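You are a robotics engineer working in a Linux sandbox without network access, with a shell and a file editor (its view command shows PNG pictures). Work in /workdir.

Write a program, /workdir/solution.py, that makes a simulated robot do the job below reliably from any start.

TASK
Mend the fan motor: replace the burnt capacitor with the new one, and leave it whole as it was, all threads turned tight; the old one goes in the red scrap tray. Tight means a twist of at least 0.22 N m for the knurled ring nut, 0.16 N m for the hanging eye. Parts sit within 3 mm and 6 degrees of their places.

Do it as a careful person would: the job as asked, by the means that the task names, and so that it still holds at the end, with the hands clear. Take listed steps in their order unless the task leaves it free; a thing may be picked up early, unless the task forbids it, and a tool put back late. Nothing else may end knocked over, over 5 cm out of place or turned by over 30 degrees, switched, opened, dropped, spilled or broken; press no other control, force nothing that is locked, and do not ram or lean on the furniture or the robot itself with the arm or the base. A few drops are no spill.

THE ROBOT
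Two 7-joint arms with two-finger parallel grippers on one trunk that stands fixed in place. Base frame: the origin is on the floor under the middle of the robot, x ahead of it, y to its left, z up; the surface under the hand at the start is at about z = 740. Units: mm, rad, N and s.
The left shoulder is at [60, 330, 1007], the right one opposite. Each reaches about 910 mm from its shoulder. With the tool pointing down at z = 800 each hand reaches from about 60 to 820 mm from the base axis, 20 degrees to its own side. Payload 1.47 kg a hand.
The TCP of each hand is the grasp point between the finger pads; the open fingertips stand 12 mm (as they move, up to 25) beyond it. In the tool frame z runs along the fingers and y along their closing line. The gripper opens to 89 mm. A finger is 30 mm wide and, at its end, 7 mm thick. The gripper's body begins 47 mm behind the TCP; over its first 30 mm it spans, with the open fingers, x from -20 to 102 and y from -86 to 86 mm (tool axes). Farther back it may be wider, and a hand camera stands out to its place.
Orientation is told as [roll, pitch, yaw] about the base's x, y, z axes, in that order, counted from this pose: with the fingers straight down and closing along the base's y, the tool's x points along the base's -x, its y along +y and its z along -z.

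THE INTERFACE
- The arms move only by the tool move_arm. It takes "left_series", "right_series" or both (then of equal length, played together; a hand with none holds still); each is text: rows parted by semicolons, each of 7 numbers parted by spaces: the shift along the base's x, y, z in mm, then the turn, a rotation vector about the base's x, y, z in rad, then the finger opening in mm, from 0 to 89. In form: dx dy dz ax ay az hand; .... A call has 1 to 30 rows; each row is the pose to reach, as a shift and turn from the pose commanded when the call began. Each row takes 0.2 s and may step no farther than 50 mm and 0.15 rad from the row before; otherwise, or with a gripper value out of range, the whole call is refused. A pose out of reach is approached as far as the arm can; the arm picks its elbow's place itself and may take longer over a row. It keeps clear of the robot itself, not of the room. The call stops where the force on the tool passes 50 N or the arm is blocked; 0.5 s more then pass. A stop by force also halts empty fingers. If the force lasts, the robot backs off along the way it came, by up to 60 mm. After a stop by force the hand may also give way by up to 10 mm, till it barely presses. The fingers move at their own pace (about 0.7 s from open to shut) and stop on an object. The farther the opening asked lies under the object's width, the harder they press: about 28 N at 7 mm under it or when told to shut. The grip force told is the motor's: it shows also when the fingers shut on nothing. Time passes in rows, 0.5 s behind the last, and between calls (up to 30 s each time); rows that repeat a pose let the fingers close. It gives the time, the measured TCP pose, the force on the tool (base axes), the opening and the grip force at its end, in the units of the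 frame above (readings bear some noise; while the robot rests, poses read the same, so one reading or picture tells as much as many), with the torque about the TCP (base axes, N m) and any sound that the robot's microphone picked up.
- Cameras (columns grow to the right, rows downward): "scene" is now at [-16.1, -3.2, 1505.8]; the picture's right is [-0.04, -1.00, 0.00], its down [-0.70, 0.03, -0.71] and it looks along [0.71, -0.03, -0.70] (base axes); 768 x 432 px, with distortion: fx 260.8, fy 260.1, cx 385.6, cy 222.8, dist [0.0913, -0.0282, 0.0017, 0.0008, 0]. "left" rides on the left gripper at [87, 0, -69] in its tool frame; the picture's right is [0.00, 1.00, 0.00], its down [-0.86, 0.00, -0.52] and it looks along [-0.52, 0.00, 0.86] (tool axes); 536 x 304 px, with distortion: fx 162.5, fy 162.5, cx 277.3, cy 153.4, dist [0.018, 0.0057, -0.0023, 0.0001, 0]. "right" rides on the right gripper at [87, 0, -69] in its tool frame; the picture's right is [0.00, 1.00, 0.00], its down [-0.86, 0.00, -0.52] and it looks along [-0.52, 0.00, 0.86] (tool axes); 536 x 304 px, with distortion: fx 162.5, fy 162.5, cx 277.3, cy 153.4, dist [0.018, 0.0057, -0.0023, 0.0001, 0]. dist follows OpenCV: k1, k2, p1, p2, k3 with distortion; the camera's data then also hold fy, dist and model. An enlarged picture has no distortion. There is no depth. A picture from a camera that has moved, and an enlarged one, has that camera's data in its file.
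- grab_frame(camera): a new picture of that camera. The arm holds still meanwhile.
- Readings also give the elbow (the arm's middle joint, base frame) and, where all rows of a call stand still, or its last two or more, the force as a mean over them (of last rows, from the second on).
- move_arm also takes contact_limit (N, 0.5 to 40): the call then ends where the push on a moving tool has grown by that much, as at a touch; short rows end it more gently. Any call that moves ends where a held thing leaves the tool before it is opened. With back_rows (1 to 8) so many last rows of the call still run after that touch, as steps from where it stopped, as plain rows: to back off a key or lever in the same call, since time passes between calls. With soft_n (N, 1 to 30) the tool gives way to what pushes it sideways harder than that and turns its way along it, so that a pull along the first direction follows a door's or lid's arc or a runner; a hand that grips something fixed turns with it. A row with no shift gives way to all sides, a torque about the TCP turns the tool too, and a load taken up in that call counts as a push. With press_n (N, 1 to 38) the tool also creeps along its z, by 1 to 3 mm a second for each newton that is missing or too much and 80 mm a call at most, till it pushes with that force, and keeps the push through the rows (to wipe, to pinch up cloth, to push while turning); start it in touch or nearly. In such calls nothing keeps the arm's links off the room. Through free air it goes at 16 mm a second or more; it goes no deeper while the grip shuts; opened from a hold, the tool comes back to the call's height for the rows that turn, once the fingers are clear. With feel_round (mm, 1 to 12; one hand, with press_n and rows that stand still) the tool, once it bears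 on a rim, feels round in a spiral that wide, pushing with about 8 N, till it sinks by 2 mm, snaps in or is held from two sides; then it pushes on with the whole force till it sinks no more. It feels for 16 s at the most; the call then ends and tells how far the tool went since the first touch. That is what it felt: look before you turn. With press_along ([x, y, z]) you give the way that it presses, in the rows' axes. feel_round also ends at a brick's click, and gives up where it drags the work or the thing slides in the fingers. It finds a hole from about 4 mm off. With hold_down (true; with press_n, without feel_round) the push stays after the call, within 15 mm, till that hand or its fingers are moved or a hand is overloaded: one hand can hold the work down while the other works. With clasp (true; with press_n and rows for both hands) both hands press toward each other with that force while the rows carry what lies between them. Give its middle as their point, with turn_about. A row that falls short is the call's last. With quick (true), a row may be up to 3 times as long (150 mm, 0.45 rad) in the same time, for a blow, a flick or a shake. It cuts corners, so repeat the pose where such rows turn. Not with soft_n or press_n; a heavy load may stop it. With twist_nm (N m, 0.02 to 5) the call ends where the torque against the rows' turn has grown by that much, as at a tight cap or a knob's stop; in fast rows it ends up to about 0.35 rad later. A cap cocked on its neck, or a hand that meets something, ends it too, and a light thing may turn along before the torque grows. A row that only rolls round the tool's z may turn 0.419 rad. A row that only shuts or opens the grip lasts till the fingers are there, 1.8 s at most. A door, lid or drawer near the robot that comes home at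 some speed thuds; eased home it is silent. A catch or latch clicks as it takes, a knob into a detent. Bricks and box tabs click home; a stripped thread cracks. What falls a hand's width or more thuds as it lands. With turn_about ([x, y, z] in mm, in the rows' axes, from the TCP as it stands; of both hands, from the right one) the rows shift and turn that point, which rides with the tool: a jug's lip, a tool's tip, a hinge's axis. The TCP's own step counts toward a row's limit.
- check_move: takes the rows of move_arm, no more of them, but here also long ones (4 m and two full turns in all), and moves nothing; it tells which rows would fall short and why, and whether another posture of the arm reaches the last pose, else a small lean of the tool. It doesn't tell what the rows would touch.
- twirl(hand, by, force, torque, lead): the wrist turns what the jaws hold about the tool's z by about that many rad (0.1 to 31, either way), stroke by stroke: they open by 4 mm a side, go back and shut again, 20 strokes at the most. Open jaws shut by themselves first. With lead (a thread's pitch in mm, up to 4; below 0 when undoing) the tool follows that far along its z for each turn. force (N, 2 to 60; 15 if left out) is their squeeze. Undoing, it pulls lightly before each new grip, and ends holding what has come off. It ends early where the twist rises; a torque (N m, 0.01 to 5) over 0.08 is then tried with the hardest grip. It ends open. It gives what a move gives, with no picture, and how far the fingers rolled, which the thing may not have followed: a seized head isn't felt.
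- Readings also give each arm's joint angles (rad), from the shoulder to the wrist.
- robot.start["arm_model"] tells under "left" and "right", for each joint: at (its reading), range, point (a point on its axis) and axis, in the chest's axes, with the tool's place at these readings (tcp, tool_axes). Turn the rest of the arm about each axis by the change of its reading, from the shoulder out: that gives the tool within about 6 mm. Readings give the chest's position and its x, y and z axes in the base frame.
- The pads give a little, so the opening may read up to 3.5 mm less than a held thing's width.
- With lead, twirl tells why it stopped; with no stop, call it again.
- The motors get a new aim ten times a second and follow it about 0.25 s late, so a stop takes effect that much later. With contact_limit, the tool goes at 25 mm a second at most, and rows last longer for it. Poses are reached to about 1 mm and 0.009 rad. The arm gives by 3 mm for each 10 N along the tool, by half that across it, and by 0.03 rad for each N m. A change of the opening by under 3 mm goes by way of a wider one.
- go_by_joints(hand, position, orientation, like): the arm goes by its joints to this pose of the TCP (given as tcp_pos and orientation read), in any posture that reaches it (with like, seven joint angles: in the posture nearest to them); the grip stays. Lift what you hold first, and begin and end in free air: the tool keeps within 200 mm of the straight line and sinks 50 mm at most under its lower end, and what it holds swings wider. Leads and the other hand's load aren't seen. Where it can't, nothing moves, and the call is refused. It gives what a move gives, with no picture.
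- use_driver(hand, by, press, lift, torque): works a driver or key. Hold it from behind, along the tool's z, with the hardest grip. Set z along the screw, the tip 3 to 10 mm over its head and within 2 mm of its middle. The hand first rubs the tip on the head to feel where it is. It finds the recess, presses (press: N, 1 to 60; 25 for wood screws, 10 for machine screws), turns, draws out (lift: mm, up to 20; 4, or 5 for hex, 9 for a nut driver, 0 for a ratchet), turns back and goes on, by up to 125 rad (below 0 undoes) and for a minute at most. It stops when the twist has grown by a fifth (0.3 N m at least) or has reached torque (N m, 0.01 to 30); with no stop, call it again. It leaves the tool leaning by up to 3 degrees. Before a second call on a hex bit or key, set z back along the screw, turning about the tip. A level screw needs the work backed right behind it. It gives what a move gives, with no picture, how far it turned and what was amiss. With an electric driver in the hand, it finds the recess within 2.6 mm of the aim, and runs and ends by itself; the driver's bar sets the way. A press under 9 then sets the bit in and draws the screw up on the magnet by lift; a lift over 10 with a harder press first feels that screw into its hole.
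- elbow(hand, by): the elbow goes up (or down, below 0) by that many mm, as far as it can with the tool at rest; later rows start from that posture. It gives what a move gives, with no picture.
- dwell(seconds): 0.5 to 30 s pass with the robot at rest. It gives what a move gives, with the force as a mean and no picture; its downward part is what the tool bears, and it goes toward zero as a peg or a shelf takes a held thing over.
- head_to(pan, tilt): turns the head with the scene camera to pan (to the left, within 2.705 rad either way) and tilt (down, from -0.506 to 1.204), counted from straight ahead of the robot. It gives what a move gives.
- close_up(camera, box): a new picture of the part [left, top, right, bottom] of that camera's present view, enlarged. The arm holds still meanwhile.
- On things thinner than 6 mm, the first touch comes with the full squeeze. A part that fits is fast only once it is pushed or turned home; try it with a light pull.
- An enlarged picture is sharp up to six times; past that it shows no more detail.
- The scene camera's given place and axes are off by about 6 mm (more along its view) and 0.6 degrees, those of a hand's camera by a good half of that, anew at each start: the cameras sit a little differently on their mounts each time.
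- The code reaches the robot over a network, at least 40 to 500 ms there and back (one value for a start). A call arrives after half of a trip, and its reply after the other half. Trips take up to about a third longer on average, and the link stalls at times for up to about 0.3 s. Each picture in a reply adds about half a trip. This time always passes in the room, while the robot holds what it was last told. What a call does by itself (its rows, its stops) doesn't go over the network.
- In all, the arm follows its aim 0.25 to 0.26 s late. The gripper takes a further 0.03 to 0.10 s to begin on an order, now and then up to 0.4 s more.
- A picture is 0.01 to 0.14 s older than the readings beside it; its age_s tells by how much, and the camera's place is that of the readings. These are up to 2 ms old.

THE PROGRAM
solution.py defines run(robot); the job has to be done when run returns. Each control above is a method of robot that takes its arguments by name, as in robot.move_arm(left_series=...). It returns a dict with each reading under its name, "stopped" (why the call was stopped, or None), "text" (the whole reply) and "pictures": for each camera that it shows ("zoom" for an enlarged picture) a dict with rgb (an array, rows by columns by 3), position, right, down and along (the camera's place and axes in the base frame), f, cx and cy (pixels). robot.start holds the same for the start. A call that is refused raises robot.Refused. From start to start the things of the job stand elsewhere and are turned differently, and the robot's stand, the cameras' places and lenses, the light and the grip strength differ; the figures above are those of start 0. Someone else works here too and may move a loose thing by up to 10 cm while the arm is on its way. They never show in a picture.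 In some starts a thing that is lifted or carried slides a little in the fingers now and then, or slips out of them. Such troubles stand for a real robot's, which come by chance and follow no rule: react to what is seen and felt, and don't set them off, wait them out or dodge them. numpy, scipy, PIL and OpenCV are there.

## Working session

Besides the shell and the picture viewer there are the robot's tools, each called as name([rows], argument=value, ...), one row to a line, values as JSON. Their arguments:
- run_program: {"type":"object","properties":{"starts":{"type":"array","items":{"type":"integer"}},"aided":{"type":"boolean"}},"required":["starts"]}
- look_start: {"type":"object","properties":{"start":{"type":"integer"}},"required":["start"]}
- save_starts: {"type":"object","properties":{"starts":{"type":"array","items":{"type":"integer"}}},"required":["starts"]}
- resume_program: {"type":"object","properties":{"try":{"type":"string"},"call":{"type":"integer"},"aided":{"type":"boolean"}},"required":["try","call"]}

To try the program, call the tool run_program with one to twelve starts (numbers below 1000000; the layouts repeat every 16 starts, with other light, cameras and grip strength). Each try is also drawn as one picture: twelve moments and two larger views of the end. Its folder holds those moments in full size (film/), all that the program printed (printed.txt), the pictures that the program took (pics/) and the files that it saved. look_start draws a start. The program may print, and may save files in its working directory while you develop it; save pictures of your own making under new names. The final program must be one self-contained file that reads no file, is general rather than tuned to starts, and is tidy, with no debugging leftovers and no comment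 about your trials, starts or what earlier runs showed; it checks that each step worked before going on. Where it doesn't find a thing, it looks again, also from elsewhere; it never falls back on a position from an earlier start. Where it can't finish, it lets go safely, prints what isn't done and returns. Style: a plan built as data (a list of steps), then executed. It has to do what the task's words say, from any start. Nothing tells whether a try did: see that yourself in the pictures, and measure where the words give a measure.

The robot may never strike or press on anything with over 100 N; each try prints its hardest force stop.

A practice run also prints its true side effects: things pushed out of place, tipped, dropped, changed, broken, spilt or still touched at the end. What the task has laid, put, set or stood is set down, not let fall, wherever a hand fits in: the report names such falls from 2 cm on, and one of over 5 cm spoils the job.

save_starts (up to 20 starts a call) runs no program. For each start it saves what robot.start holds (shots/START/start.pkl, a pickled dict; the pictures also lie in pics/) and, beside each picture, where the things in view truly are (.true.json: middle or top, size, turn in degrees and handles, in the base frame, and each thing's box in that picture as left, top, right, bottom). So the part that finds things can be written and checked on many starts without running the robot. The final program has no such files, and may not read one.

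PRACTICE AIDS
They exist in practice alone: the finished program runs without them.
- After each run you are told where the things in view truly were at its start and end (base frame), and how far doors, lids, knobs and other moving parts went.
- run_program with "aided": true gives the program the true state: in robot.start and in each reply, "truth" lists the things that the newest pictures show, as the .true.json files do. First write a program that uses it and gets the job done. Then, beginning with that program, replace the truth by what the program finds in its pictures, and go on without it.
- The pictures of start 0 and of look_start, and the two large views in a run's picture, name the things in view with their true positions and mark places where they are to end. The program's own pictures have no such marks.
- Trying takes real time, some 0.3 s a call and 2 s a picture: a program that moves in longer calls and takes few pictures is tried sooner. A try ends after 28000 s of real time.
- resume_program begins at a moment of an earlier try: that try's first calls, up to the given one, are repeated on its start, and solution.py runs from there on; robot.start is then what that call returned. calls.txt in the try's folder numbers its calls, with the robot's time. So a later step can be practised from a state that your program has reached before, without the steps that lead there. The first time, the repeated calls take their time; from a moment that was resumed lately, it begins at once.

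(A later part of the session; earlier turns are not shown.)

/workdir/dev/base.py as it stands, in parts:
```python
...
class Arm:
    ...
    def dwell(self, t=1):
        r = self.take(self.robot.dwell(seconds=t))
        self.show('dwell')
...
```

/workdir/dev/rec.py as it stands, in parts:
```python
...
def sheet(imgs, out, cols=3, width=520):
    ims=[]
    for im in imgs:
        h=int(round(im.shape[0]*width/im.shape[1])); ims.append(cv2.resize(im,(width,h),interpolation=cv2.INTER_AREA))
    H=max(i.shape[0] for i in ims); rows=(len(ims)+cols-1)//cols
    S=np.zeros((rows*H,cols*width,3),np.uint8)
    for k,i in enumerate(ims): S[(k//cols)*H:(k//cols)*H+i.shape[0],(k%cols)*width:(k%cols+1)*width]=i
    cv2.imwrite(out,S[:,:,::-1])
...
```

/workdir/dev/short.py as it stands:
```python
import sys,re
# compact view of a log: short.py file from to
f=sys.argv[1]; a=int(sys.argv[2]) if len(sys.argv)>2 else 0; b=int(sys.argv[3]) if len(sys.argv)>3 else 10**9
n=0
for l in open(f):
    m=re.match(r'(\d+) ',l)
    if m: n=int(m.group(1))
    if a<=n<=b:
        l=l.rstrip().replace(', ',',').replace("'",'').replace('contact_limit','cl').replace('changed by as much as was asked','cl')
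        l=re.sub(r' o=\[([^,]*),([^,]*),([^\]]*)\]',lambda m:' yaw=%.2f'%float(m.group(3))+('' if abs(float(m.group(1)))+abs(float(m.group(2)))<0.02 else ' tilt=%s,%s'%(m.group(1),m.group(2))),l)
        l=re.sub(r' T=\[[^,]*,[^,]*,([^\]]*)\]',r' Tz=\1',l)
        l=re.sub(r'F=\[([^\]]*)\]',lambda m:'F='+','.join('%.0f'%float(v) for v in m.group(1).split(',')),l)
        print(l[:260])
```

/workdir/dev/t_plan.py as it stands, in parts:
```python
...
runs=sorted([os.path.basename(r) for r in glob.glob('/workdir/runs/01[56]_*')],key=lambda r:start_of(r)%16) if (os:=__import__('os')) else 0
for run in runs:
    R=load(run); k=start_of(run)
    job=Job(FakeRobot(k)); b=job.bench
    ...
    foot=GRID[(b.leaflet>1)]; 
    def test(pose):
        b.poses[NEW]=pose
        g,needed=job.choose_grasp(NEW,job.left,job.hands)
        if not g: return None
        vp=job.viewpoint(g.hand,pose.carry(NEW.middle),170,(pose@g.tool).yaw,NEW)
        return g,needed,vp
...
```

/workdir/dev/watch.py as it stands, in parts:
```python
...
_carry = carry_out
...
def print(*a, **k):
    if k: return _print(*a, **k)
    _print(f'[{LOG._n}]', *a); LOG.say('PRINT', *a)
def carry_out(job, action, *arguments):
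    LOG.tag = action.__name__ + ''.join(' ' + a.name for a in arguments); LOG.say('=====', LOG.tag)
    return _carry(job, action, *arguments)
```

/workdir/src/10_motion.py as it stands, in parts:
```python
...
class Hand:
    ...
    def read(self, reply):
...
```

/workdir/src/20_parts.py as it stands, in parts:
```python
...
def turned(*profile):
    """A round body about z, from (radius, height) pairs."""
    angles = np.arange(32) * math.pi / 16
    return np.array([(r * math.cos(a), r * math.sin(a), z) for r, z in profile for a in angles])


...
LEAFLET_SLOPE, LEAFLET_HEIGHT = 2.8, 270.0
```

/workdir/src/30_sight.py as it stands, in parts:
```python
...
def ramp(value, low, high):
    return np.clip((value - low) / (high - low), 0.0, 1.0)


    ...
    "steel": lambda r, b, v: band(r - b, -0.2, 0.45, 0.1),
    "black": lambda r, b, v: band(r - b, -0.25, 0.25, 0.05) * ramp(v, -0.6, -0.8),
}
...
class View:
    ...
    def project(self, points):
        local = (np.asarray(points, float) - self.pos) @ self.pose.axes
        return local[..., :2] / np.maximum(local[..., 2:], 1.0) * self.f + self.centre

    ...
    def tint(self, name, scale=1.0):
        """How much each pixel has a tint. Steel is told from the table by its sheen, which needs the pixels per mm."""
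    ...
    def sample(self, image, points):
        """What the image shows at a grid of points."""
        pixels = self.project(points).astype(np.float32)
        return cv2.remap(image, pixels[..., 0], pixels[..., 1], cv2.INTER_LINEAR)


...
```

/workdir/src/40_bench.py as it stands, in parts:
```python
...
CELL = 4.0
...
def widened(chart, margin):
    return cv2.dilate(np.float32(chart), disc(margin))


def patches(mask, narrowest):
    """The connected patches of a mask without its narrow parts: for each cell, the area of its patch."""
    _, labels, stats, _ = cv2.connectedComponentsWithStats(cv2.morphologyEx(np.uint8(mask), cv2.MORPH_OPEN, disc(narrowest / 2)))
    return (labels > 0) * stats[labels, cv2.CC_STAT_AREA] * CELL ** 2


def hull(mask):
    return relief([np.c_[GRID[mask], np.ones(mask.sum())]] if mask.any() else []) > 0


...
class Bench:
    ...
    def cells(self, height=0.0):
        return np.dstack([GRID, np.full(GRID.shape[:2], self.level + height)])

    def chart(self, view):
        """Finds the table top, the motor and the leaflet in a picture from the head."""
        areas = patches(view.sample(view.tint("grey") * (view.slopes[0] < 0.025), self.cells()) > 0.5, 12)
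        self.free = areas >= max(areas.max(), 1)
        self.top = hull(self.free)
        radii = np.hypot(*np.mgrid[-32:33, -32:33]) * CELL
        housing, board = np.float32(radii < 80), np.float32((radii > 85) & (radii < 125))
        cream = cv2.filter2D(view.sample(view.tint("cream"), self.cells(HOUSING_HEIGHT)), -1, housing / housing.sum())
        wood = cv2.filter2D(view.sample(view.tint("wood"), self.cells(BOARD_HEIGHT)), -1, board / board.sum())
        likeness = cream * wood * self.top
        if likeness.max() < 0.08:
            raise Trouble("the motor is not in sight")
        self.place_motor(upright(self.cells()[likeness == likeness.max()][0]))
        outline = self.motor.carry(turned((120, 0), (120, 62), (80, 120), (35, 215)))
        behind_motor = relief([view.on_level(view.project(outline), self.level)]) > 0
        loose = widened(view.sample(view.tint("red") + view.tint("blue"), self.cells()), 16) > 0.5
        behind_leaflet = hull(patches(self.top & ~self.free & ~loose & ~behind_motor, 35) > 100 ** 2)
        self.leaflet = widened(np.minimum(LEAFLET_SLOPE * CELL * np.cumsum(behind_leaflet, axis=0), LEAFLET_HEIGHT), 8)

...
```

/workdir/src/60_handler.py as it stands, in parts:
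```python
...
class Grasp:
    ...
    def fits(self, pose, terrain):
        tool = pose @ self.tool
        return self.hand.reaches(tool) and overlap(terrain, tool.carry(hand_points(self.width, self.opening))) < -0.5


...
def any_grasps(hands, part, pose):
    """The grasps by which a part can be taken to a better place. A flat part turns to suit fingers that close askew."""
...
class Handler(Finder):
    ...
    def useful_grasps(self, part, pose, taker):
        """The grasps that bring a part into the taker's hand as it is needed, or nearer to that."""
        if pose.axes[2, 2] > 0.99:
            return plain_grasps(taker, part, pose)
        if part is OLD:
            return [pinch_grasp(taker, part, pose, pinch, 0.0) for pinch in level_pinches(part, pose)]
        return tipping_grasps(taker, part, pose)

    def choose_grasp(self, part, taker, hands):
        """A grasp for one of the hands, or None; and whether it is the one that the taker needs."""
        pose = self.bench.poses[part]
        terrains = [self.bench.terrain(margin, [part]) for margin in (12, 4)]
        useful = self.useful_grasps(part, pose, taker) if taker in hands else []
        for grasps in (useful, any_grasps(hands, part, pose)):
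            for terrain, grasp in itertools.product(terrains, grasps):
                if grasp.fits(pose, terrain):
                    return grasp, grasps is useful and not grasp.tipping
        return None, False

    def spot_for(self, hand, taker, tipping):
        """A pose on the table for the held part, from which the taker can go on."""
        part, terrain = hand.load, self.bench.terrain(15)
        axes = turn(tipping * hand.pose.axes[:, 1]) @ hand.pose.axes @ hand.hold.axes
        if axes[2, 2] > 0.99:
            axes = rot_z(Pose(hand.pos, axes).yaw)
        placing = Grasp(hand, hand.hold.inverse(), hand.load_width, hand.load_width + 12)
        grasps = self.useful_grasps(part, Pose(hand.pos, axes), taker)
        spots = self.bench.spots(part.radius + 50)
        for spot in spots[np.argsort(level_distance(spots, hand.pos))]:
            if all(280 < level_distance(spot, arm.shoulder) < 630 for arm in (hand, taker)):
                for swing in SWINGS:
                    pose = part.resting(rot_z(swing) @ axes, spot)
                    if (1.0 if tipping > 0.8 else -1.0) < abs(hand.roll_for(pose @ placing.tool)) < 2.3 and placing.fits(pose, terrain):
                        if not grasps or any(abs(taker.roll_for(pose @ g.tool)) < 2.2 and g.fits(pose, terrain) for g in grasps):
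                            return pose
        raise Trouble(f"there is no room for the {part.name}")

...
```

```bash
cd /workdir; python3 - <<'EOF'
p='src/60_handler.py'; s=open(p).read()
old=s[s.index("        terrains = [self.bench.terrain(margin"):s.index("    def spot_for")]
new='''        useful = self.useful_grasps(part, pose, taker) if taker in hands else []
        for grasps, margins in ((useful, (12, 4)), (any_grasps(hands, part, pose), (12, 4, 0))):
            for terrain, grasp in itertools.product((self.bench.terrain(margin, [part]) for margin in margins), grasps):
                if grasp.fits(pose, terrain):
                    return grasp, grasps is useful and not grasp.tipping
        return None, False

'''
s=s.replace(old,new)
open(p,'w').write(s)
p='src/40_bench.py'; s=open(p).read()
s=s.replace("turned((120, 0), (120, 62), (80, 120), (35, 215))","turned((165, 0), (120, 62), (80, 120), (35, 215))")
s=s.replace("LEAFLET_HEIGHT), 8)","LEAFLET_HEIGHT), 4)")
open(p,'w').write(s)
EOF
python3 - <<'EOF'
s=open('/workdir/dev/t_plan.py').read()
s=s.replace("for run in runs:","ims=[]\nfor run in runs:").replace("    def test(pose):","""    im=np.uint8(v.rgb).copy(); cs,_=cv2.findContours(np.uint8(b.leaflet>1),cv2.RETR_LIST,cv2.CHAIN_APPROX_NONE)
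    for c in cs: cv2.polylines(im,[np.int32(v.project(b.cells()[c[:,0,1],c[:,0,0]]))],True,(255,0,255),1)
    ims.append(im[:300,130:650])
    def test(pose):""")
s+="sheet(ims,'/tmp/a.png',4,480)\n"
open('/workdir/dev/t_plan.py','w').write(s)
EOF
python3 dev/t_plan.py
```

```text
0 [704. 148.] leaflet x 800.0 d 274 left needed=True w=38 lean=0.0 view=True 0.0s []
1 [604. 156.] leaflet x 732.0 d 354 left needed=True w=38 lean=0.0 view=True 0.0s []
1 [596. 152.] leaflet x 724.0 d 340 left needed=True w=38 lean=0.0 view=True 0.0s []
2 [600.  48.] leaflet x 708.0 d 27 right needed=False w=38 lean=0.6 view=True 0.2s []
3 [708.  96.] leaflet x 860.0 d 278 left needed=False w=38 lean=0.0 view=True 0.2s []
4 [608. 248.] leaflet x 676.0 d 170 left needed=True w=38 lean=0.0 view=True 0.0s []
5 [596. 212.] leaflet x 740.0 d 269 left needed=True w=38 lean=0.0 view=True 0.0s []
6 [660. 248.] leaflet x 748.0 d 310 left needed=False w=38 lean=0.0 view=True 0.2s []
7 [612. 200.] leaflet x 728.0 d 371 left needed=True w=38 lean=0.0 view=True 0.0s []
8 [608. 144.] leaflet x 760.0 d 109 left needed=True w=38 lean=0.0 view=True 0.0s []
9 [656. 192.] leaflet x 820.0 d 117 left needed=False w=18 lean=0.2 view=True 0.2s []
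10 [712. 288.] leaflet x 788.0 d 237 left needed=True w=38 lean=0.0 view=True 0.0s []
11 [620. 244.] leaflet x 764.0 d 344 left needed=True w=38 lean=0.0 view=True 0.0s []
12 [708. 144.] leaflet x 788.0 d 152 right needed=False w=38 lean=0.2 view=True 0.2s []
14 [648. 212.] leaflet x 780.0 d 46 right needed=False w=38 lean=0.4 view=True 0.2s []
15 [652. 156.] leaflet x 784.0 d 94 left needed=False w=18 lean=0.2 view=True 0.2s [(810, -12, 28, 'grasp')]
```

View /tmp/a.png

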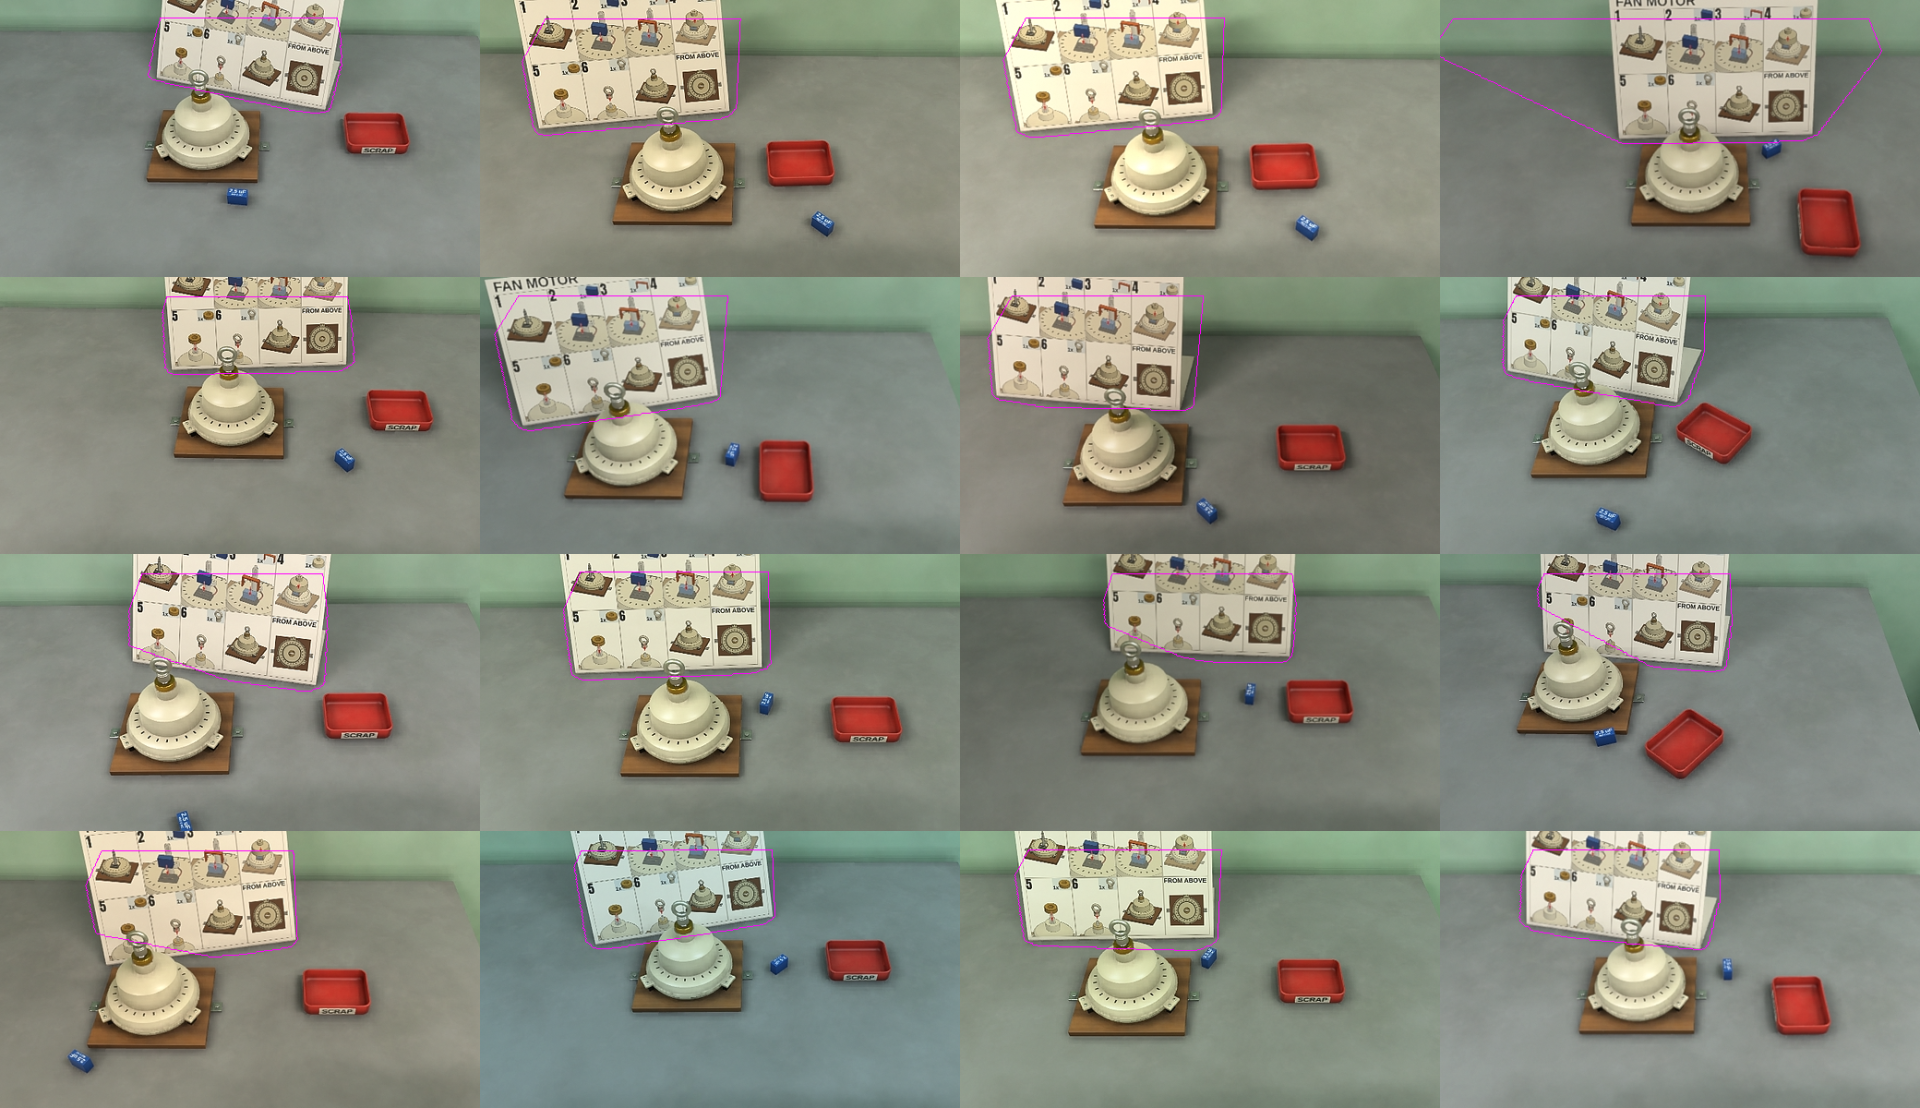

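```bash
cd /workdir; python3 - <<'EOF'
p='src/40_bench.py'; s=open(p).read()
old=s[s.index("        loose = widened(view.sample"):s.index("        self.leaflet = widened(")]
new='''        paper = widened(view.sample(view.tint("cream"), self.cells()) > 0.5, 4) > 0
        behind_leaflet = hull(patches(paper & self.top & ~self.free & ~behind_motor, 16) > 60 ** 2)
'''
s=s.replace(old,new).replace("self.leaflet = widened(np.minimum(LEAFLET_SLOPE * CELL * np.cumsum(behind_leaflet, axis=0), LEAFLET_HEIGHT), 4)","self.leaflet = np.minimum(LEAFLET_SLOPE * CELL * np.cumsum(behind_leaflet, axis=0), LEAFLET_HEIGHT)")
s=s.replace("turned((165, 0), (120, 62)","turned((150, 0), (120, 62)")
open(p,'w').write(s)
EOF
python3 dev/t_plan.py
```

```text
0 [704. 148.] leaflet x 812.0 d 292 left needed=True w=38 lean=0.0 view=True 0.0s []
1 [604. 156.] leaflet x 752.0 d 370 left needed=True w=38 lean=0.0 view=True 0.0s []
1 [596. 152.] leaflet x 744.0 d 355 left needed=True w=38 lean=0.0 view=True 0.0s []
2 [600.  48.] leaflet x 720.0 d 43 right needed=False w=18 lean=0.0 view=True 0.1s []
3 [708.  96.] leaflet x 876.0 d 298 left needed=False w=38 lean=0.0 view=True 0.2s []
4 [608. 248.] leaflet x 692.0 d 185 left needed=True w=38 lean=0.0 view=True 0.0s []
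5 [596. 212.] leaflet x 740.0 d 273 left needed=True w=38 lean=0.0 view=True 0.0s []
6 [660. 248.] leaflet x 760.0 d 322 left needed=False w=38 lean=0.0 view=True 0.2s []
7 [612. 200.] leaflet x 748.0 d 387 left needed=True w=38 lean=0.0 view=True 0.0s []
8 [608. 144.] leaflet x 780.0 d 122 left needed=True w=38 lean=0.0 view=True 0.0s []
9 [656. 192.] leaflet x 840.0 d 137 left needed=False w=18 lean=0.2 view=True 0.1s []
10 [712. 288.] leaflet x 808.0 d 249 left needed=True w=38 lean=0.0 view=True 0.0s []
11 [620. 244.] leaflet x 772.0 d 338 left needed=True w=38 lean=0.0 view=True 0.0s []
12 [708. 144.] leaflet x 804.0 d 175 right needed=False w=38 lean=0.2 view=True 0.2s []
14 [648. 212.] leaflet x 812.0 d 74 left needed=False w=18 lean=0.2 view=True 0.2s [(787, 138, 32, 'grasp'), (844, 21, 34, 'grasp')]
15 [652. 156.] leaflet x 784.0 d 101 left needed=False w=18 lean=0.2 view=True 0.2s []
```

View /tmp/a.png

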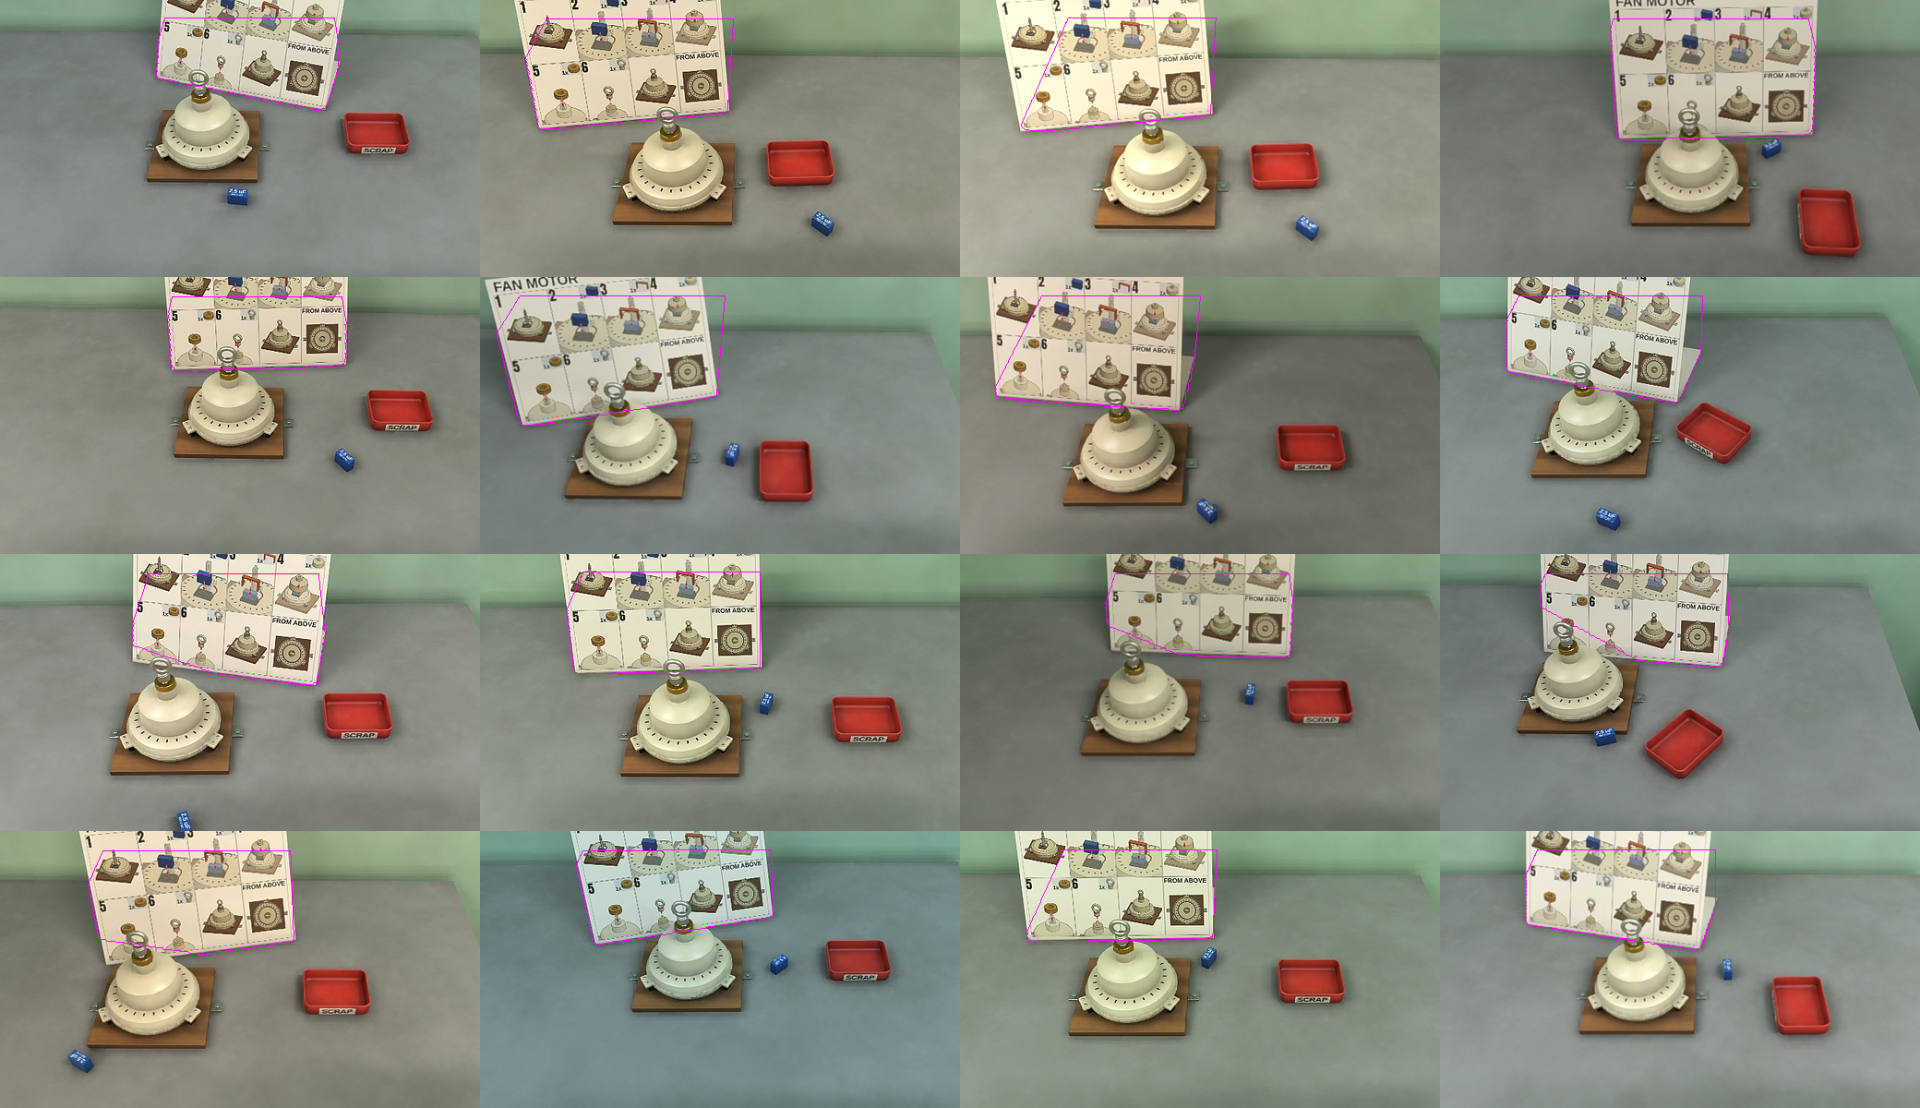

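```bash
cd /workdir; python3 - <<'EOF'
p='src/40_bench.py'; s=open(p).read()
s=s.replace('view.sample(view.tint("cream"), self.cells()) > 0.5, 4)','view.sample(view.tint("cream") + view.tint("white"), self.cells()) > 0.5, 4)')
open(p,'w').write(s)
p='src/30_sight.py'; s=open(p).read()
s=s.replace('''    "black": lambda''','''    "white": lambda r, b, v: ramp(v, 0.35, 0.55),
    "black": lambda''')
open(p,'w').write(s)
p='dev/watch.py'; s=open(p).read()
s=s.replace("    return _carry(job, action, *arguments)","    return _carry(job, getattr(Job, action.__name__), *arguments)")
open(p,'w').write(s)
EOF
python3 dev/t_plan.py | cut -c1-60 | tr '\n' ';'; ./build.sh dev/watch.py dev/log.py
```

```text
0 [704. 148.] leaflet x 812.0 d 292 left needed=True w=38 le;1 [604. 156.] leaflet x 752.0 d 370 left needed=True w=38 le;1 [596. 152.] leaflet x 740.0 d 355 left needed=True w=38 le;2 [600.  48.] leaflet x 720.0 d 43 right needed=False w=18 l;3 [708.  96.] leaflet x 876.0 d 298 left needed=False w=38 l;4 [608. 248.] leaflet x 692.0 d 185 left needed=True w=38 le;5 [596. 212.] leaflet x 740.0 d 273 left needed=True w=38 le;6 [660. 248.] leaflet x 760.0 d 322 left needed=False w=38 l;7 [612. 200.] leaflet x 744.0 d 387 left needed=True w=38 le;8 [608. 144.] leaflet x 780.0 d 122 left needed=True w=38 le;9 [656. 192.] leaflet x 840.0 d 137 left needed=False w=18 l;10 [712. 288.] leaflet x 808.0 d 249 left needed=True w=38 l;11 [620. 244.] leaflet x 772.0 d 336 left needed=True w=38 l;12 [708. 144.] leaflet x 804.0 d 175 right needed=False w=38;14 [648. 212.] leaflet x 812.0 d 74 left needed=False w=18 l;15 [652. 156.] leaflet x 784.0 d 101 left needed=False w=18 ;1602 solution.py
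```

run_program(starts=[2,3,14,9], aided=true)

```text
start 2: the program ran to its end; ended at 995 s after 513 calls; force stops 0; side effects: none; picture: runs/019_start2/film.png
truly, at the start (base frame, mm): canopy middle [600.0, 50.0, 840.0], turned -90.0 degrees; new capacitor middle [685.0, -113.0, 754.0], turned -58.0 degrees; knurled ring nut middle [600.0, 50.0, 884.0], turned -90.0 degrees; hanging eye middle [600.0, 50.0, 920.0], turned -90.0 degrees; fan scrap tray top [501.0, -200.0, 744.0], turned 177.0 degrees
truly, at the end (base frame, mm): canopy middle [600.0, 51.0, 840.0], turned -90.0 degrees; new capacitor middle [569.0, 50.0, 820.0], turned -90.0 degrees; knurled ring nut middle [600.0, 50.0, 884.0], turned -167.0 degrees; hanging eye middle [600.0, 50.0, 920.0], turned 96.0 degrees; burnt capacitor middle [501.0, -200.0, 758.0], turned -3.0 degrees; fan scrap tray top [501.0, -200.0, 744.0], turned 177.0 degrees
[273] Trouble: the left hand did not get to its goal.
[300] Trouble: the left hand did not get to its goal.
[513] The fan motor is mended.

start 3: the program ran to its end; ended at 858 s after 476 calls; force stops 0; side effects: none; picture: runs/019_start3/film.png
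truly, at the start (base frame, mm): canopy middle [700.0, 100.0, 840.0], turned -90.0 degrees; new capacitor middle [590.0, -130.0, 754.0], turned -142.0 degrees; knurled ring nut middle [700.0, 100.0, 884.0], turned -90.0 degrees; hanging eye middle [700.0, 100.0, 920.0], turned -90.0 degrees; fan scrap tray top [730.0, -260.0, 744.0], turned -90.0 degrees
truly, at the end (base frame, mm): canopy middle [700.0, 99.0, 840.0], turned -90.0 degrees; new capacitor middle [669.0, 100.0, 820.0], turned -90.0 degrees; knurled ring nut middle [700.0, 100.0, 884.0], turned -166.0 degrees; hanging eye middle [700.0, 100.0, 920.0], turned 95.0 degrees; burnt capacitor middle [737.0, -258.0, 758.0], turned -90.0 degrees; fan scrap tray top [730.0, -260.0, 744.0], turned -90.0 degrees
[257] Trouble: the left hand did not get to its goal.
[286] Trouble: the left hand did not get to its goal.
[476] The fan motor is mended.

start 14: the program ran to its end; ended at 961 s after 480 calls; force stops 0; side effects: none; picture: runs/019_start14/film.png
truly, at the start (base frame, mm): canopy middle [650.0, 200.0, 840.0], turned -90.0 degrees; new capacitor middle [749.0, 51.0, 754.0], turned -28.0 degrees; knurled ring nut middle [650.0, 200.0, 884.0], turned -90.0 degrees; hanging eye middle [650.0, 200.0, 920.0], turned -90.0 degrees; fan scrap tray top [680.0, -160.0, 744.0], turned -90.0 degrees
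truly, at the end (base frame, mm): canopy middle [651.0, 200.0, 840.0], turned -90.0 degrees; new capacitor middle [619.0, 200.0, 820.0], turned -90.0 degrees; knurled ring nut middle [650.0, 200.0, 884.0], turned 179.0 degrees; hanging eye middle [650.0, 200.0, 920.0], turned 91.0 degrees; burnt capacitor middle [682.0, -163.0, 758.0], turned -90.0 degrees; fan scrap tray top [680.0, -160.0, 744.0], turned -90.0 degrees
[258] Trouble: the left hand did not get to its goal.
[480] The fan motor is mended.

start 9: the program ran to its end; ended at 866 s after 488 calls; force stops 0; side effects: none; picture: runs/019_start9/film.png
truly, at the start (base frame, mm): canopy middle [650.0, 200.0, 840.0], turned -90.0 degrees; new capacitor middle [703.0, -18.0, 754.0], turned -9.0 degrees; knurled ring nut middle [650.0, 200.0, 884.0], turned -90.0 degrees; hanging eye middle [650.0, 200.0, 920.0], turned -90.0 degrees; fan scrap tray top [680.0, -160.0, 744.0], turned -90.0 degrees
truly, at the end (base frame, mm): canopy middle [650.0, 201.0, 840.0], turned -90.0 degrees; new capacitor middle [619.0, 200.0, 820.0], turned -90.0 degrees; knurled ring nut middle [650.0, 200.0, 884.0], turned -152.0 degrees; hanging eye middle [650.0, 200.0, 920.0], turned 92.0 degrees; burnt capacitor middle [689.0, -161.0, 758.0], turned -90.0 degrees; fan scrap tray top [680.0, -160.0, 744.0], turned -90.0 degrees
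[257] Trouble: the left hand did not get to its goal.
[285] Trouble: the left hand did not get to its goal.
[488] The fan motor is mended.
```

```bash
cd /workdir; grep -h '^   #' runs/019_start2/log.txt | cut -c1-190; python3 dev/short.py runs/019_start2/log.txt 266 276;  python3 dev/short.py runs/019_start2/log.txt 294 303
```

```text
   # ===== survey
   # SIGHT new capacitor [[688.0, -113.0, 754.0]] lt 0 at [685.0, -113.0, 754.0]
   # SIGHT scrap tray [[506.0, -205.0, 755.0]] -501.0, 200.0, -740.0] yaw -87
   # ===== measure_motor
   # TOP hanging eye -0.2 snapped False
   # MOTOR [600.2, 49.57, 740.1] -0.0 ERR [0.2, -0.4, 0.1] yaw -0 true tilt 0 at [600.0, 50.0, 840.0]
   # ===== note_eye
   # EYE ERR [0.2, -0.4, -0.4] yaw -0 true tilt 0 at [600.0, 50.0, 920.0]
   # ===== search new capacitor
   # FIT new capacitor 2 views [684.6, -112.8, 740.1] tilt 0 levels [740.0] score 2.47 o 0.79 f 0.73 GOOD ERR [-0.4, 0.2, 0.1] yaw -0 true tilt 0 at [685.0, -113.0, 754.0] cpu 4.9
   # ===== search scrap tray
   # FIT scrap tray 2 views [503.0, -199.9, 740.1] tilt 0 levels [740.0] score 3.51 o 0.81 f 0.94 GOOD ERR [2.0, 0.1, 0.1] yaw 0 cpu 2.9
   # ===== put_aside hanging eye
   # SET hanging eye [404.0, 56.0, 740.1] yaw 1.15
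   # ===== put_aside ring nut
   # SET ring nut [548.0, 248.0, 740.1] yaw -2.65
   # ===== put_aside canopy
   # SET canopy [372.0, 200.0, 740.1] yaw -0.00
   # ===== see_socket
   # SOCKET ERR [0.2, -0.4, 0.1] yaw -0 true tilt 0 at [569.0, 50.0, 822.0]
   # ===== put_aside clip
   # SET clip [404.0, -56.0, 740.1] yaw 0.00
   # ===== scrap
   # FIT scrap tray 2 views [502.3, -199.7, 740.1] tilt 0 levels [740.0] score 2.35 o 0.72 f 0.78 GOOD ERR [1.3, 0.3, 0.1] yaw 0 cpu 2.1
   # SET burnt capacitor [502.3, -199.8, 744.1] yaw 1.52
   # FIT burnt capacitor 2 views [501.5, -200.7, 744.1] tilt 0 levels [744.0] score 1.39 o 0.56 f 0.82 GOOD ERR [0.5, -0.7, 0.1] yaw -1 true tilt 0 at [501.0, -200.0, 758.0] cpu 2.7
   # ===== mount new capacitor
   # FIT new capacitor 1 views [679.5, -117.8, 740.1] tilt 0 levels [740.0] score 1.69 o 0.44 f 0.50 BAD ERR [-5.5, -4.8, 0.1] yaw -180 true tilt 0 at [685.0, -113.0, 754.0] cpu 2.7
   # FIT new capacitor 2 views [685.5, -112.5, 740.1] tilt 0 levels [740.0] score 2.12 o 0.89 f 0.66 GOOD ERR [0.5, 0.5, 0.1] yaw 0 true tilt 0 at [685.0, -113.0, 754.0] cpu 4.7
   # FIT new capacitor 1 views [680.5, -118.9, 740.1] tilt 0 levels [740.0] score 1.64 o 0.43 f 0.52 BAD ERR [-4.5, -5.9, 0.1] yaw -179 true tilt 0 at [685.0, -113.0, 754.0] cpu 2.7
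   # FIT new capacitor 2 views [685.0, -113.2, 740.1] tilt 0 levels [740.0] score 1.92 o 0.65 f 0.68 GOOD ERR [0.0, -0.2, 0.1] yaw -1 true tilt 0 at [685.0, -113.0, 754.0] cpu 5.7
   # FIT new capacitor 1 views [684.0, -113.7, 740.1] tilt 0 levels [740.0] score 1.16 o 0.44 f 0.62 GOOD ERR [-1.0, -0.7, 0.1] yaw 1 true tilt 0 at [685.0, -113.0, 754.0] cpu 3.4
   # PICK new capacitor right tool [-7.1, -0.0, 32.9] lean 0.40 width 38 tipping 0.00
   # SET new capacitor [356.0, -152.0, 740.1] yaw 1.62
   # FIT new capacitor 1 views [358.0, -165.7, 749.1] tilt 90 levels [740.0] score 2.00 o 0.65 f 0.68 GOOD ERR [1.2, -1.7, -4.9] yaw 0 true tilt 0 at [356.0, -150.0, 754.0] cpu 3.8
   # FIT new capacitor 2 views [355.4, -150.4, 740.1] tilt 0 levels [740.0] score 2.32 o 0.73 f 0.69 GOOD ERR [-0.6, -0.4, 0.1] yaw -0 true tilt 0 at [356.0, -150.0, 754.0] cpu 5.9
   # PICK new capacitor left tool [0.0, 0.0, 35.0] lean 0.00 width 38 tipping 0.00
   # OFFERED new capacitor [-0.4, 0.4, -0.4]
   # PRINT Trouble: the left hand did not get to its goal.
   # TOP new capacitor -0.5 snapped True
   # ===== mount clip
   # FIT clip 2 views [405.9, -56.7, 740.1] tilt 0 levels [740.0] score 1.56 o 0.86 f 0.65 GOOD ERR [0.9, 0.3, 0.1] yaw 0 true tilt 0 at [405.0, -57.0, 756.0] cpu 3.3
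   # PICK clip left tool [0.0, 0.0, 36.0] lean 0.00 width 52 tipping 0.00
   # OFFERED clip [-0.8, 0.3, -0.2]
   # PRINT Trouble: the left hand did not get to its goal.
   # TOP clip -1.4 snapped True
   # ===== mount canopy
   # FIT canopy 2 views [369.7, 200.1, 740.1] tilt 0 levels [740.0] score 1.39 o 0.78 f 0.90 GOOD ERR [-1.3, -0.9, 0.1] yaw -1 true tilt 0 at [371.0, 201.0, 778.0] cpu 2.6
   # PICK canopy left tool [0.0, 0.0, 83.0] lean 0.00 width 39.5 tipping 0.00
   # OFFERED canopy [0.7, 0.4, -1.0]
   # TOP canopy -0.4 snapped False
   # ===== mount ring nut
   # FIT ring nut 2 views [550.6, 249.6, 740.1] tilt 0 levels [740.0] score 2.09 o 0.85 f 0.84 GOOD ERR [-0.4, -0.4, 0.1] yaw 5 true tilt 0 at [551.0, 250.0, 746.0] cpu 1.1
   # PICK ring nut left tool [0.0, 0.0, 25.7] lean 0.00 width 36 tipping 0.00
   # OFFERED ring nut [-0.2, 0.3, 9.2]
   # TOP ring nut -0.1 snapped False
   # ===== mount hanging eye
   # FIT hanging eye 2 views [403.1, 57.0, 740.1] tilt 0 levels [740.0] score 0.78 o 0.67 f 0.74 GOOD ERR [0.1, 0.0, -0.4] yaw 0 true tilt 0 at [403.0, 57.0, 766.0] cpu 4.7
   # PICK hanging eye left tool [0.0, 0.0, 46.0] lean 0.00 width 8 tipping 0.00
   # OFFERED hanging eye [-0.1, 0.8, 5.2]
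   # TOP hanging eye 0.1 snapped False
   # ===== rest
   # PRINT The fan motor is mended.
266 t=537.4 l [20: -0.0538 3.03 -99.4 0.004 0.005 -0.0022 0]{cl: 8} p=[569.8,51.0,863.4] yaw=0.00 F=1,0,-1 Tz=0.01 op=38.1 j7=-2.58
267 t=538.3 l [1: -0.203 -1.18 1.36 0 0.0016 -0.0026 0] p=[569.7,48.8,865.0] yaw=-0.01 F=0,-1,-1 Tz=0.0 op=38.1 j7=-2.59
268 t=539.2 l [1: -0.123 0.585 0.0797 0.0016 -0.004 0.0038 0] p=[569.6,49.3,864.8] yaw=0.00 F=-0,-1,0 Tz=0.02 op=38.1 j7=-2.58
269 t=542.0 l [12: -0 -0 -27.7 0 0 0 0]{cl: 4.0} p=[568.7,49.7,846.2] yaw=0.00 F=-0,0,-1 Tz=0.01 op=38.1 j7=-2.58 STOP row 10 cl; the
270 t=544.8 l [10: 0 0 0 0 0 0 0]{press_n: 18.0,soft_n: 3} p=[568.8,50.0,840.7] yaw=0.00 F=-4,1,17 Tz=0.01 op=38.1 j7=-2.57  [heard: snap]
   # OFFERED new capacitor [-0.4,0.4,-0.4]
271 t=546.3 l [1: 0 0 0 0 0 0 54] p=[568.8,50.1,840.7] yaw=0.00 F=1,0,-0 Tz=0.01 op=54.0 j7=-2.57
272 t=547.7 l [3: 0.403 -0.526 33.4 -0 0.007 0 54] p=[565.0,52.4,861.5] yaw=-0.01 F=-0,-0,-0 Tz=0.0 op=54.0 j7=-2.58
273 t=549.0 l [1: 0 0 0 0 0 0 8] p=[565.1,52.4,861.4] yaw=-0.01 F=1,-0,-1 Tz=-0.01 op=9.2 j7=-2.58
   # PRINT Trouble: the left hand did not get to its goal.
274 t=549.9 l [1: 4.1 -2.83 12.7 -0.0051 -0.009 -0 8] p=[568.7,49.0,874.4] yaw=-0.00 F=0,0,-0 Tz=0.03 op=9.2 j7=-2.59
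275 t=550.9 l [1: 0 0 0 0 0 0 8] p=[568.9,48.9,874.8] yaw=-0.01 F=1,-0,-1 Tz=-0.02 op=9.2 j7=-2.59
276 t=553.4 l [10: -0 -0 -24 0 0 0 8]{cl: 4.0} p=[570.3,48.6,859.1] yaw=-0.01 F=-0,-0,1 Tz=-0.01 op=9.2 j7=-2.58 STOP row 9 cl; the c
294 t=585.9 l [1: -0.165 -1.43 1.2 0.0008 -0 0.0029 0] p=[569.5,48.6,884.8] yaw=-0.01 F=0,-0,-0 Tz=0.01 op=52.1 j7=-2.54
295 t=586.8 l [1: 0.0754 0.73 -0.32 0.0008 0.0016 0.0029 0] p=[569.4,49.6,884.2] yaw=0.00 F=-1,-0,0 Tz=-0.02 op=52.1 j7=-2.53
296 t=591.5 l [19: -0 -0 -45.8 0 0 0 0]{cl: 4.0} p=[568.7,49.7,842.3] yaw=0.00 F=-2,1,-0 Tz=0.02 op=52.1 j7=-2.53 STOP row 19 cl; the  [heard: snap]
297 t=594.2 l [10: 0 0 0 0 0 0 0]{press_n: 18.0,soft_n: 3} p=[568.6,49.7,842.2] yaw=-0.00 F=-3,2,17 Tz=0.0 op=52.1 j7=-2.53
   # OFFERED clip [-0.8,0.3,-0.2]
298 t=595.8 l [1: 0 0 0 0 0 0 66] p=[568.6,49.6,842.2] yaw=-0.00 F=-0,-1,0 Tz=-0.01 op=65.9 j7=-2.53
299 t=597.3 l [3: 0.603 -0.0262 35.9 -0.005 0.005 0 66] p=[566.7,54.2,864.7] yaw=-0.00 tilt=0.014,0.018 F=0,-0,-1 Tz=0.04 op=65.9 j7=-2.55
300 t=598.8 l [1: 0 0 0 0 0 0 8] p=[566.0,53.6,865.0] yaw=-0.00 tilt=0.014,0.018 F=-1,-0,0 Tz=0.04 op=8.5 j7=-2.55
   # PRINT Trouble: the left hand did not get to its goal.
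301 t=600.0 l [2: 0 0 88.6 0 0 0 8] p=[565.3,54.2,951.8] yaw=-0.00 tilt=0.012,0.019 F=0,0,-1 Tz=0.0 op=8.5 j7=-2.57
302 t=601.0 l [1: 3.9 -4.63 1.32 -0.012 -0.019 0.002 8] p=[569.9,48.6,953.6] yaw=-0.00 F=0,-0,1 Tz=0.0 op=8.5 j7=-2.56
303 t=605.0 l [16: -0.697 0.974 -75.5 -0.002 0 0.0019 8]{cl: 8} p=[568.7,48.0,879.4] yaw=-0.00 F=0,-0,-0 Tz=0.03 op=8.5 j7=-2.54
```

```bash
cd /workdir; cat > solution.py <<'EOF'
def run(robot):
    print(robot.start['text'][:300])
    r = robot.move_arm(left_series="0.134 -0.175 11.13 0 0.0023 0 54; 0.27 -0.35 22.26 0 0.0046 0 54; 0.403 -0.526 33.4 0 0.007 0 54")
    print(r['text'])
    r = robot.dwell(seconds=1)
    print(r['text'][:200])
EOF
```

```text
(no output)
```

resume_program(try="019_start2", call=271, aided=true)

```text
start 2: the program ran to its end; ended at 551 s after 2 calls; force stops 0; side effects: none; picture: runs/020_start2/film.png
truly, at the start (base frame, mm): canopy middle [600.0, 50.0, 840.0], turned -90.0 degrees; new capacitor middle [685.0, -113.0, 754.0], turned -58.0 degrees; knurled ring nut middle [600.0, 50.0, 884.0], turned -90.0 degrees; hanging eye middle [600.0, 50.0, 920.0], turned -90.0 degrees; fan scrap tray top [501.0, -200.0, 744.0], turned 177.0 degrees
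truly, at the end (base frame, mm): canopy middle [371.0, 201.0, 778.0], turned -90.0 degrees; new capacitor middle [569.0, 50.0, 820.0], turned -90.0 degrees; retaining clip middle [405.0, -57.0, 756.0], turned -90.0 degrees; knurled ring nut middle [551.0, 249.0, 746.0], turned 116.0 degrees; hanging eye middle [404.0, 57.0, 766.0], turned -115.0 degrees; burnt capacitor middle [501.0, -200.0, 758.0], turned -3.0 degrees; fan scrap tray top [501.0, -200.0, 744.0], turned 177.0 degrees; leaflet middle [826.0, 7.0, 873.0], turned -88.0 degrees; red scrap tray middle [501.0, -200.0, 755.0], turned 177.0 degrees
time: 547.9
left_tcp_pos: [568.7, 50.0, 840.0]
left_orientation: [0.0, -0.002, 0.007]
left_wrist_force: [-0.6, 0.4, -0.8]
left_mean force: [0.06, -0.21, 0.14]
left_ft_torque: [-0.01, -0.04, -0.02]
left_opening: 54.0
left_gripper_force: 0.0
left_joint angles: [0.365, 0.51, 0.162, 1.735, -0.101, 0.904
time: 549.3
left_tcp_pos: [565.4, 51.2, 860.8]
left_orientation: [0.009, 0.014, 0.007]
left_wrist_force: [0.3, 0.0, -1.1]
left_ft_torque: [0.01, 0.0, -0.02]
left_opening: 54.0
left_gripper_force: 0.0
left_joint angles: [0.36, 0.482, 0.169, 1.71, -0.096, 0.974, -2.569]
left_elbow: [227.0, 257.1, 1242.3]
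right_tcp_pos: [268.5, -540.6, 1149.9]
right_orientation: [-0.003, 0.0, -2.834]
right_wrist_force: [-0.4, -0.2, 0.2]
right_ft_torque: [0.04, -0.03, 0.03]
right_opening: 88.9
right_gripper_force: 0.0
right_joint angles: [-0.201, -0.621, -0.365, 2.016, -0.209, 1.714, -0.838]
right_elbow: [-73.1, -321.1, 1273.7]
left joints allow a turn about the tool's z of: [0.524, -6.283]
chest position: [-0.0, 0.2, 1007.0]
chest axes: [[1.0, 0.0, 0.0], [0.0, 1.0, 0.0], [0.0, 0.0, 1.0]]
head pan, tilt: [0.0, 0.798]
time: 551.0
left_tcp_pos: [565.4, 51.3, 860.6]
left_orientation: [0.009, 0.014, 0.007]
left_wrist_force: [-0.1, -0.3, 0.1]
left_mean force: [-0.06, -0.1, 0.2]
left_ft_torque: [-0.03, 0.02, 0.01]
left_
```

```bash
cd /workdir; cat > solution.py <<'EOF'
def run(robot):
    def show(r): print(r['time'], r['left_tcp_pos'], r['left_orientation'], r['left_wrist_force'], r['stopped'])
    show(robot.start)
    for dz in (15, 10, 10):
        show(robot.move_arm(left_series=f"0 0 {dz} 0 0 0 54"))
EOF
```

```text
(no output)
```

resume_program(try="019_start2", call=271, aided=true)

```text
start 2: the program ran to its end; ended at 551 s after 3 calls; force stops 0; side effects: none; picture: runs/021_start2/film.png
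truly, at the start (base frame, mm): canopy middle [600.0, 50.0, 840.0], turned -90.0 degrees; new capacitor middle [685.0, -113.0, 754.0], turned -58.0 degrees; knurled ring nut middle [600.0, 50.0, 884.0], turned -90.0 degrees; hanging eye middle [600.0, 50.0, 920.0], turned -90.0 degrees; fan scrap tray top [501.0, -200.0, 744.0], turned 177.0 degrees
truly, at the end (base frame, mm): canopy middle [371.0, 201.0, 778.0], turned -90.0 degrees; new capacitor middle [569.0, 50.0, 820.0], turned -90.0 degrees; retaining clip middle [405.0, -57.0, 756.0], turned -90.0 degrees; knurled ring nut middle [551.0, 249.0, 746.0], turned 116.0 degrees; hanging eye middle [404.0, 57.0, 766.0], turned -115.0 degrees; burnt capacitor middle [501.0, -200.0, 758.0], turned -3.0 degrees; fan scrap tray top [501.0, -200.0, 744.0], turned 177.0 degrees; leaflet middle [826.0, 7.0, 873.0], turned -88.0 degrees; red scrap tray middle [501.0, -200.0, 755.0], turned 177.0 degrees
547.9 [568.7, 50.0, 840.0] [0.0, -0.002, 0.007] [-0.6, 0.4, -0.8] None
548.9 [565.8, 51.0, 843.2] [0.009, 0.005, 0.007] [0.3, 0.0, -1.2] None
549.8 [565.0, 51.3, 853.3] [0.009, 0.007, 0.007] [-1.0, 0.3, 0.1] None
550.7 [564.3, 51.5, 863.6] [0.007, 0.01, 0.007] [0.7, 0.0, -0.8] None
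```

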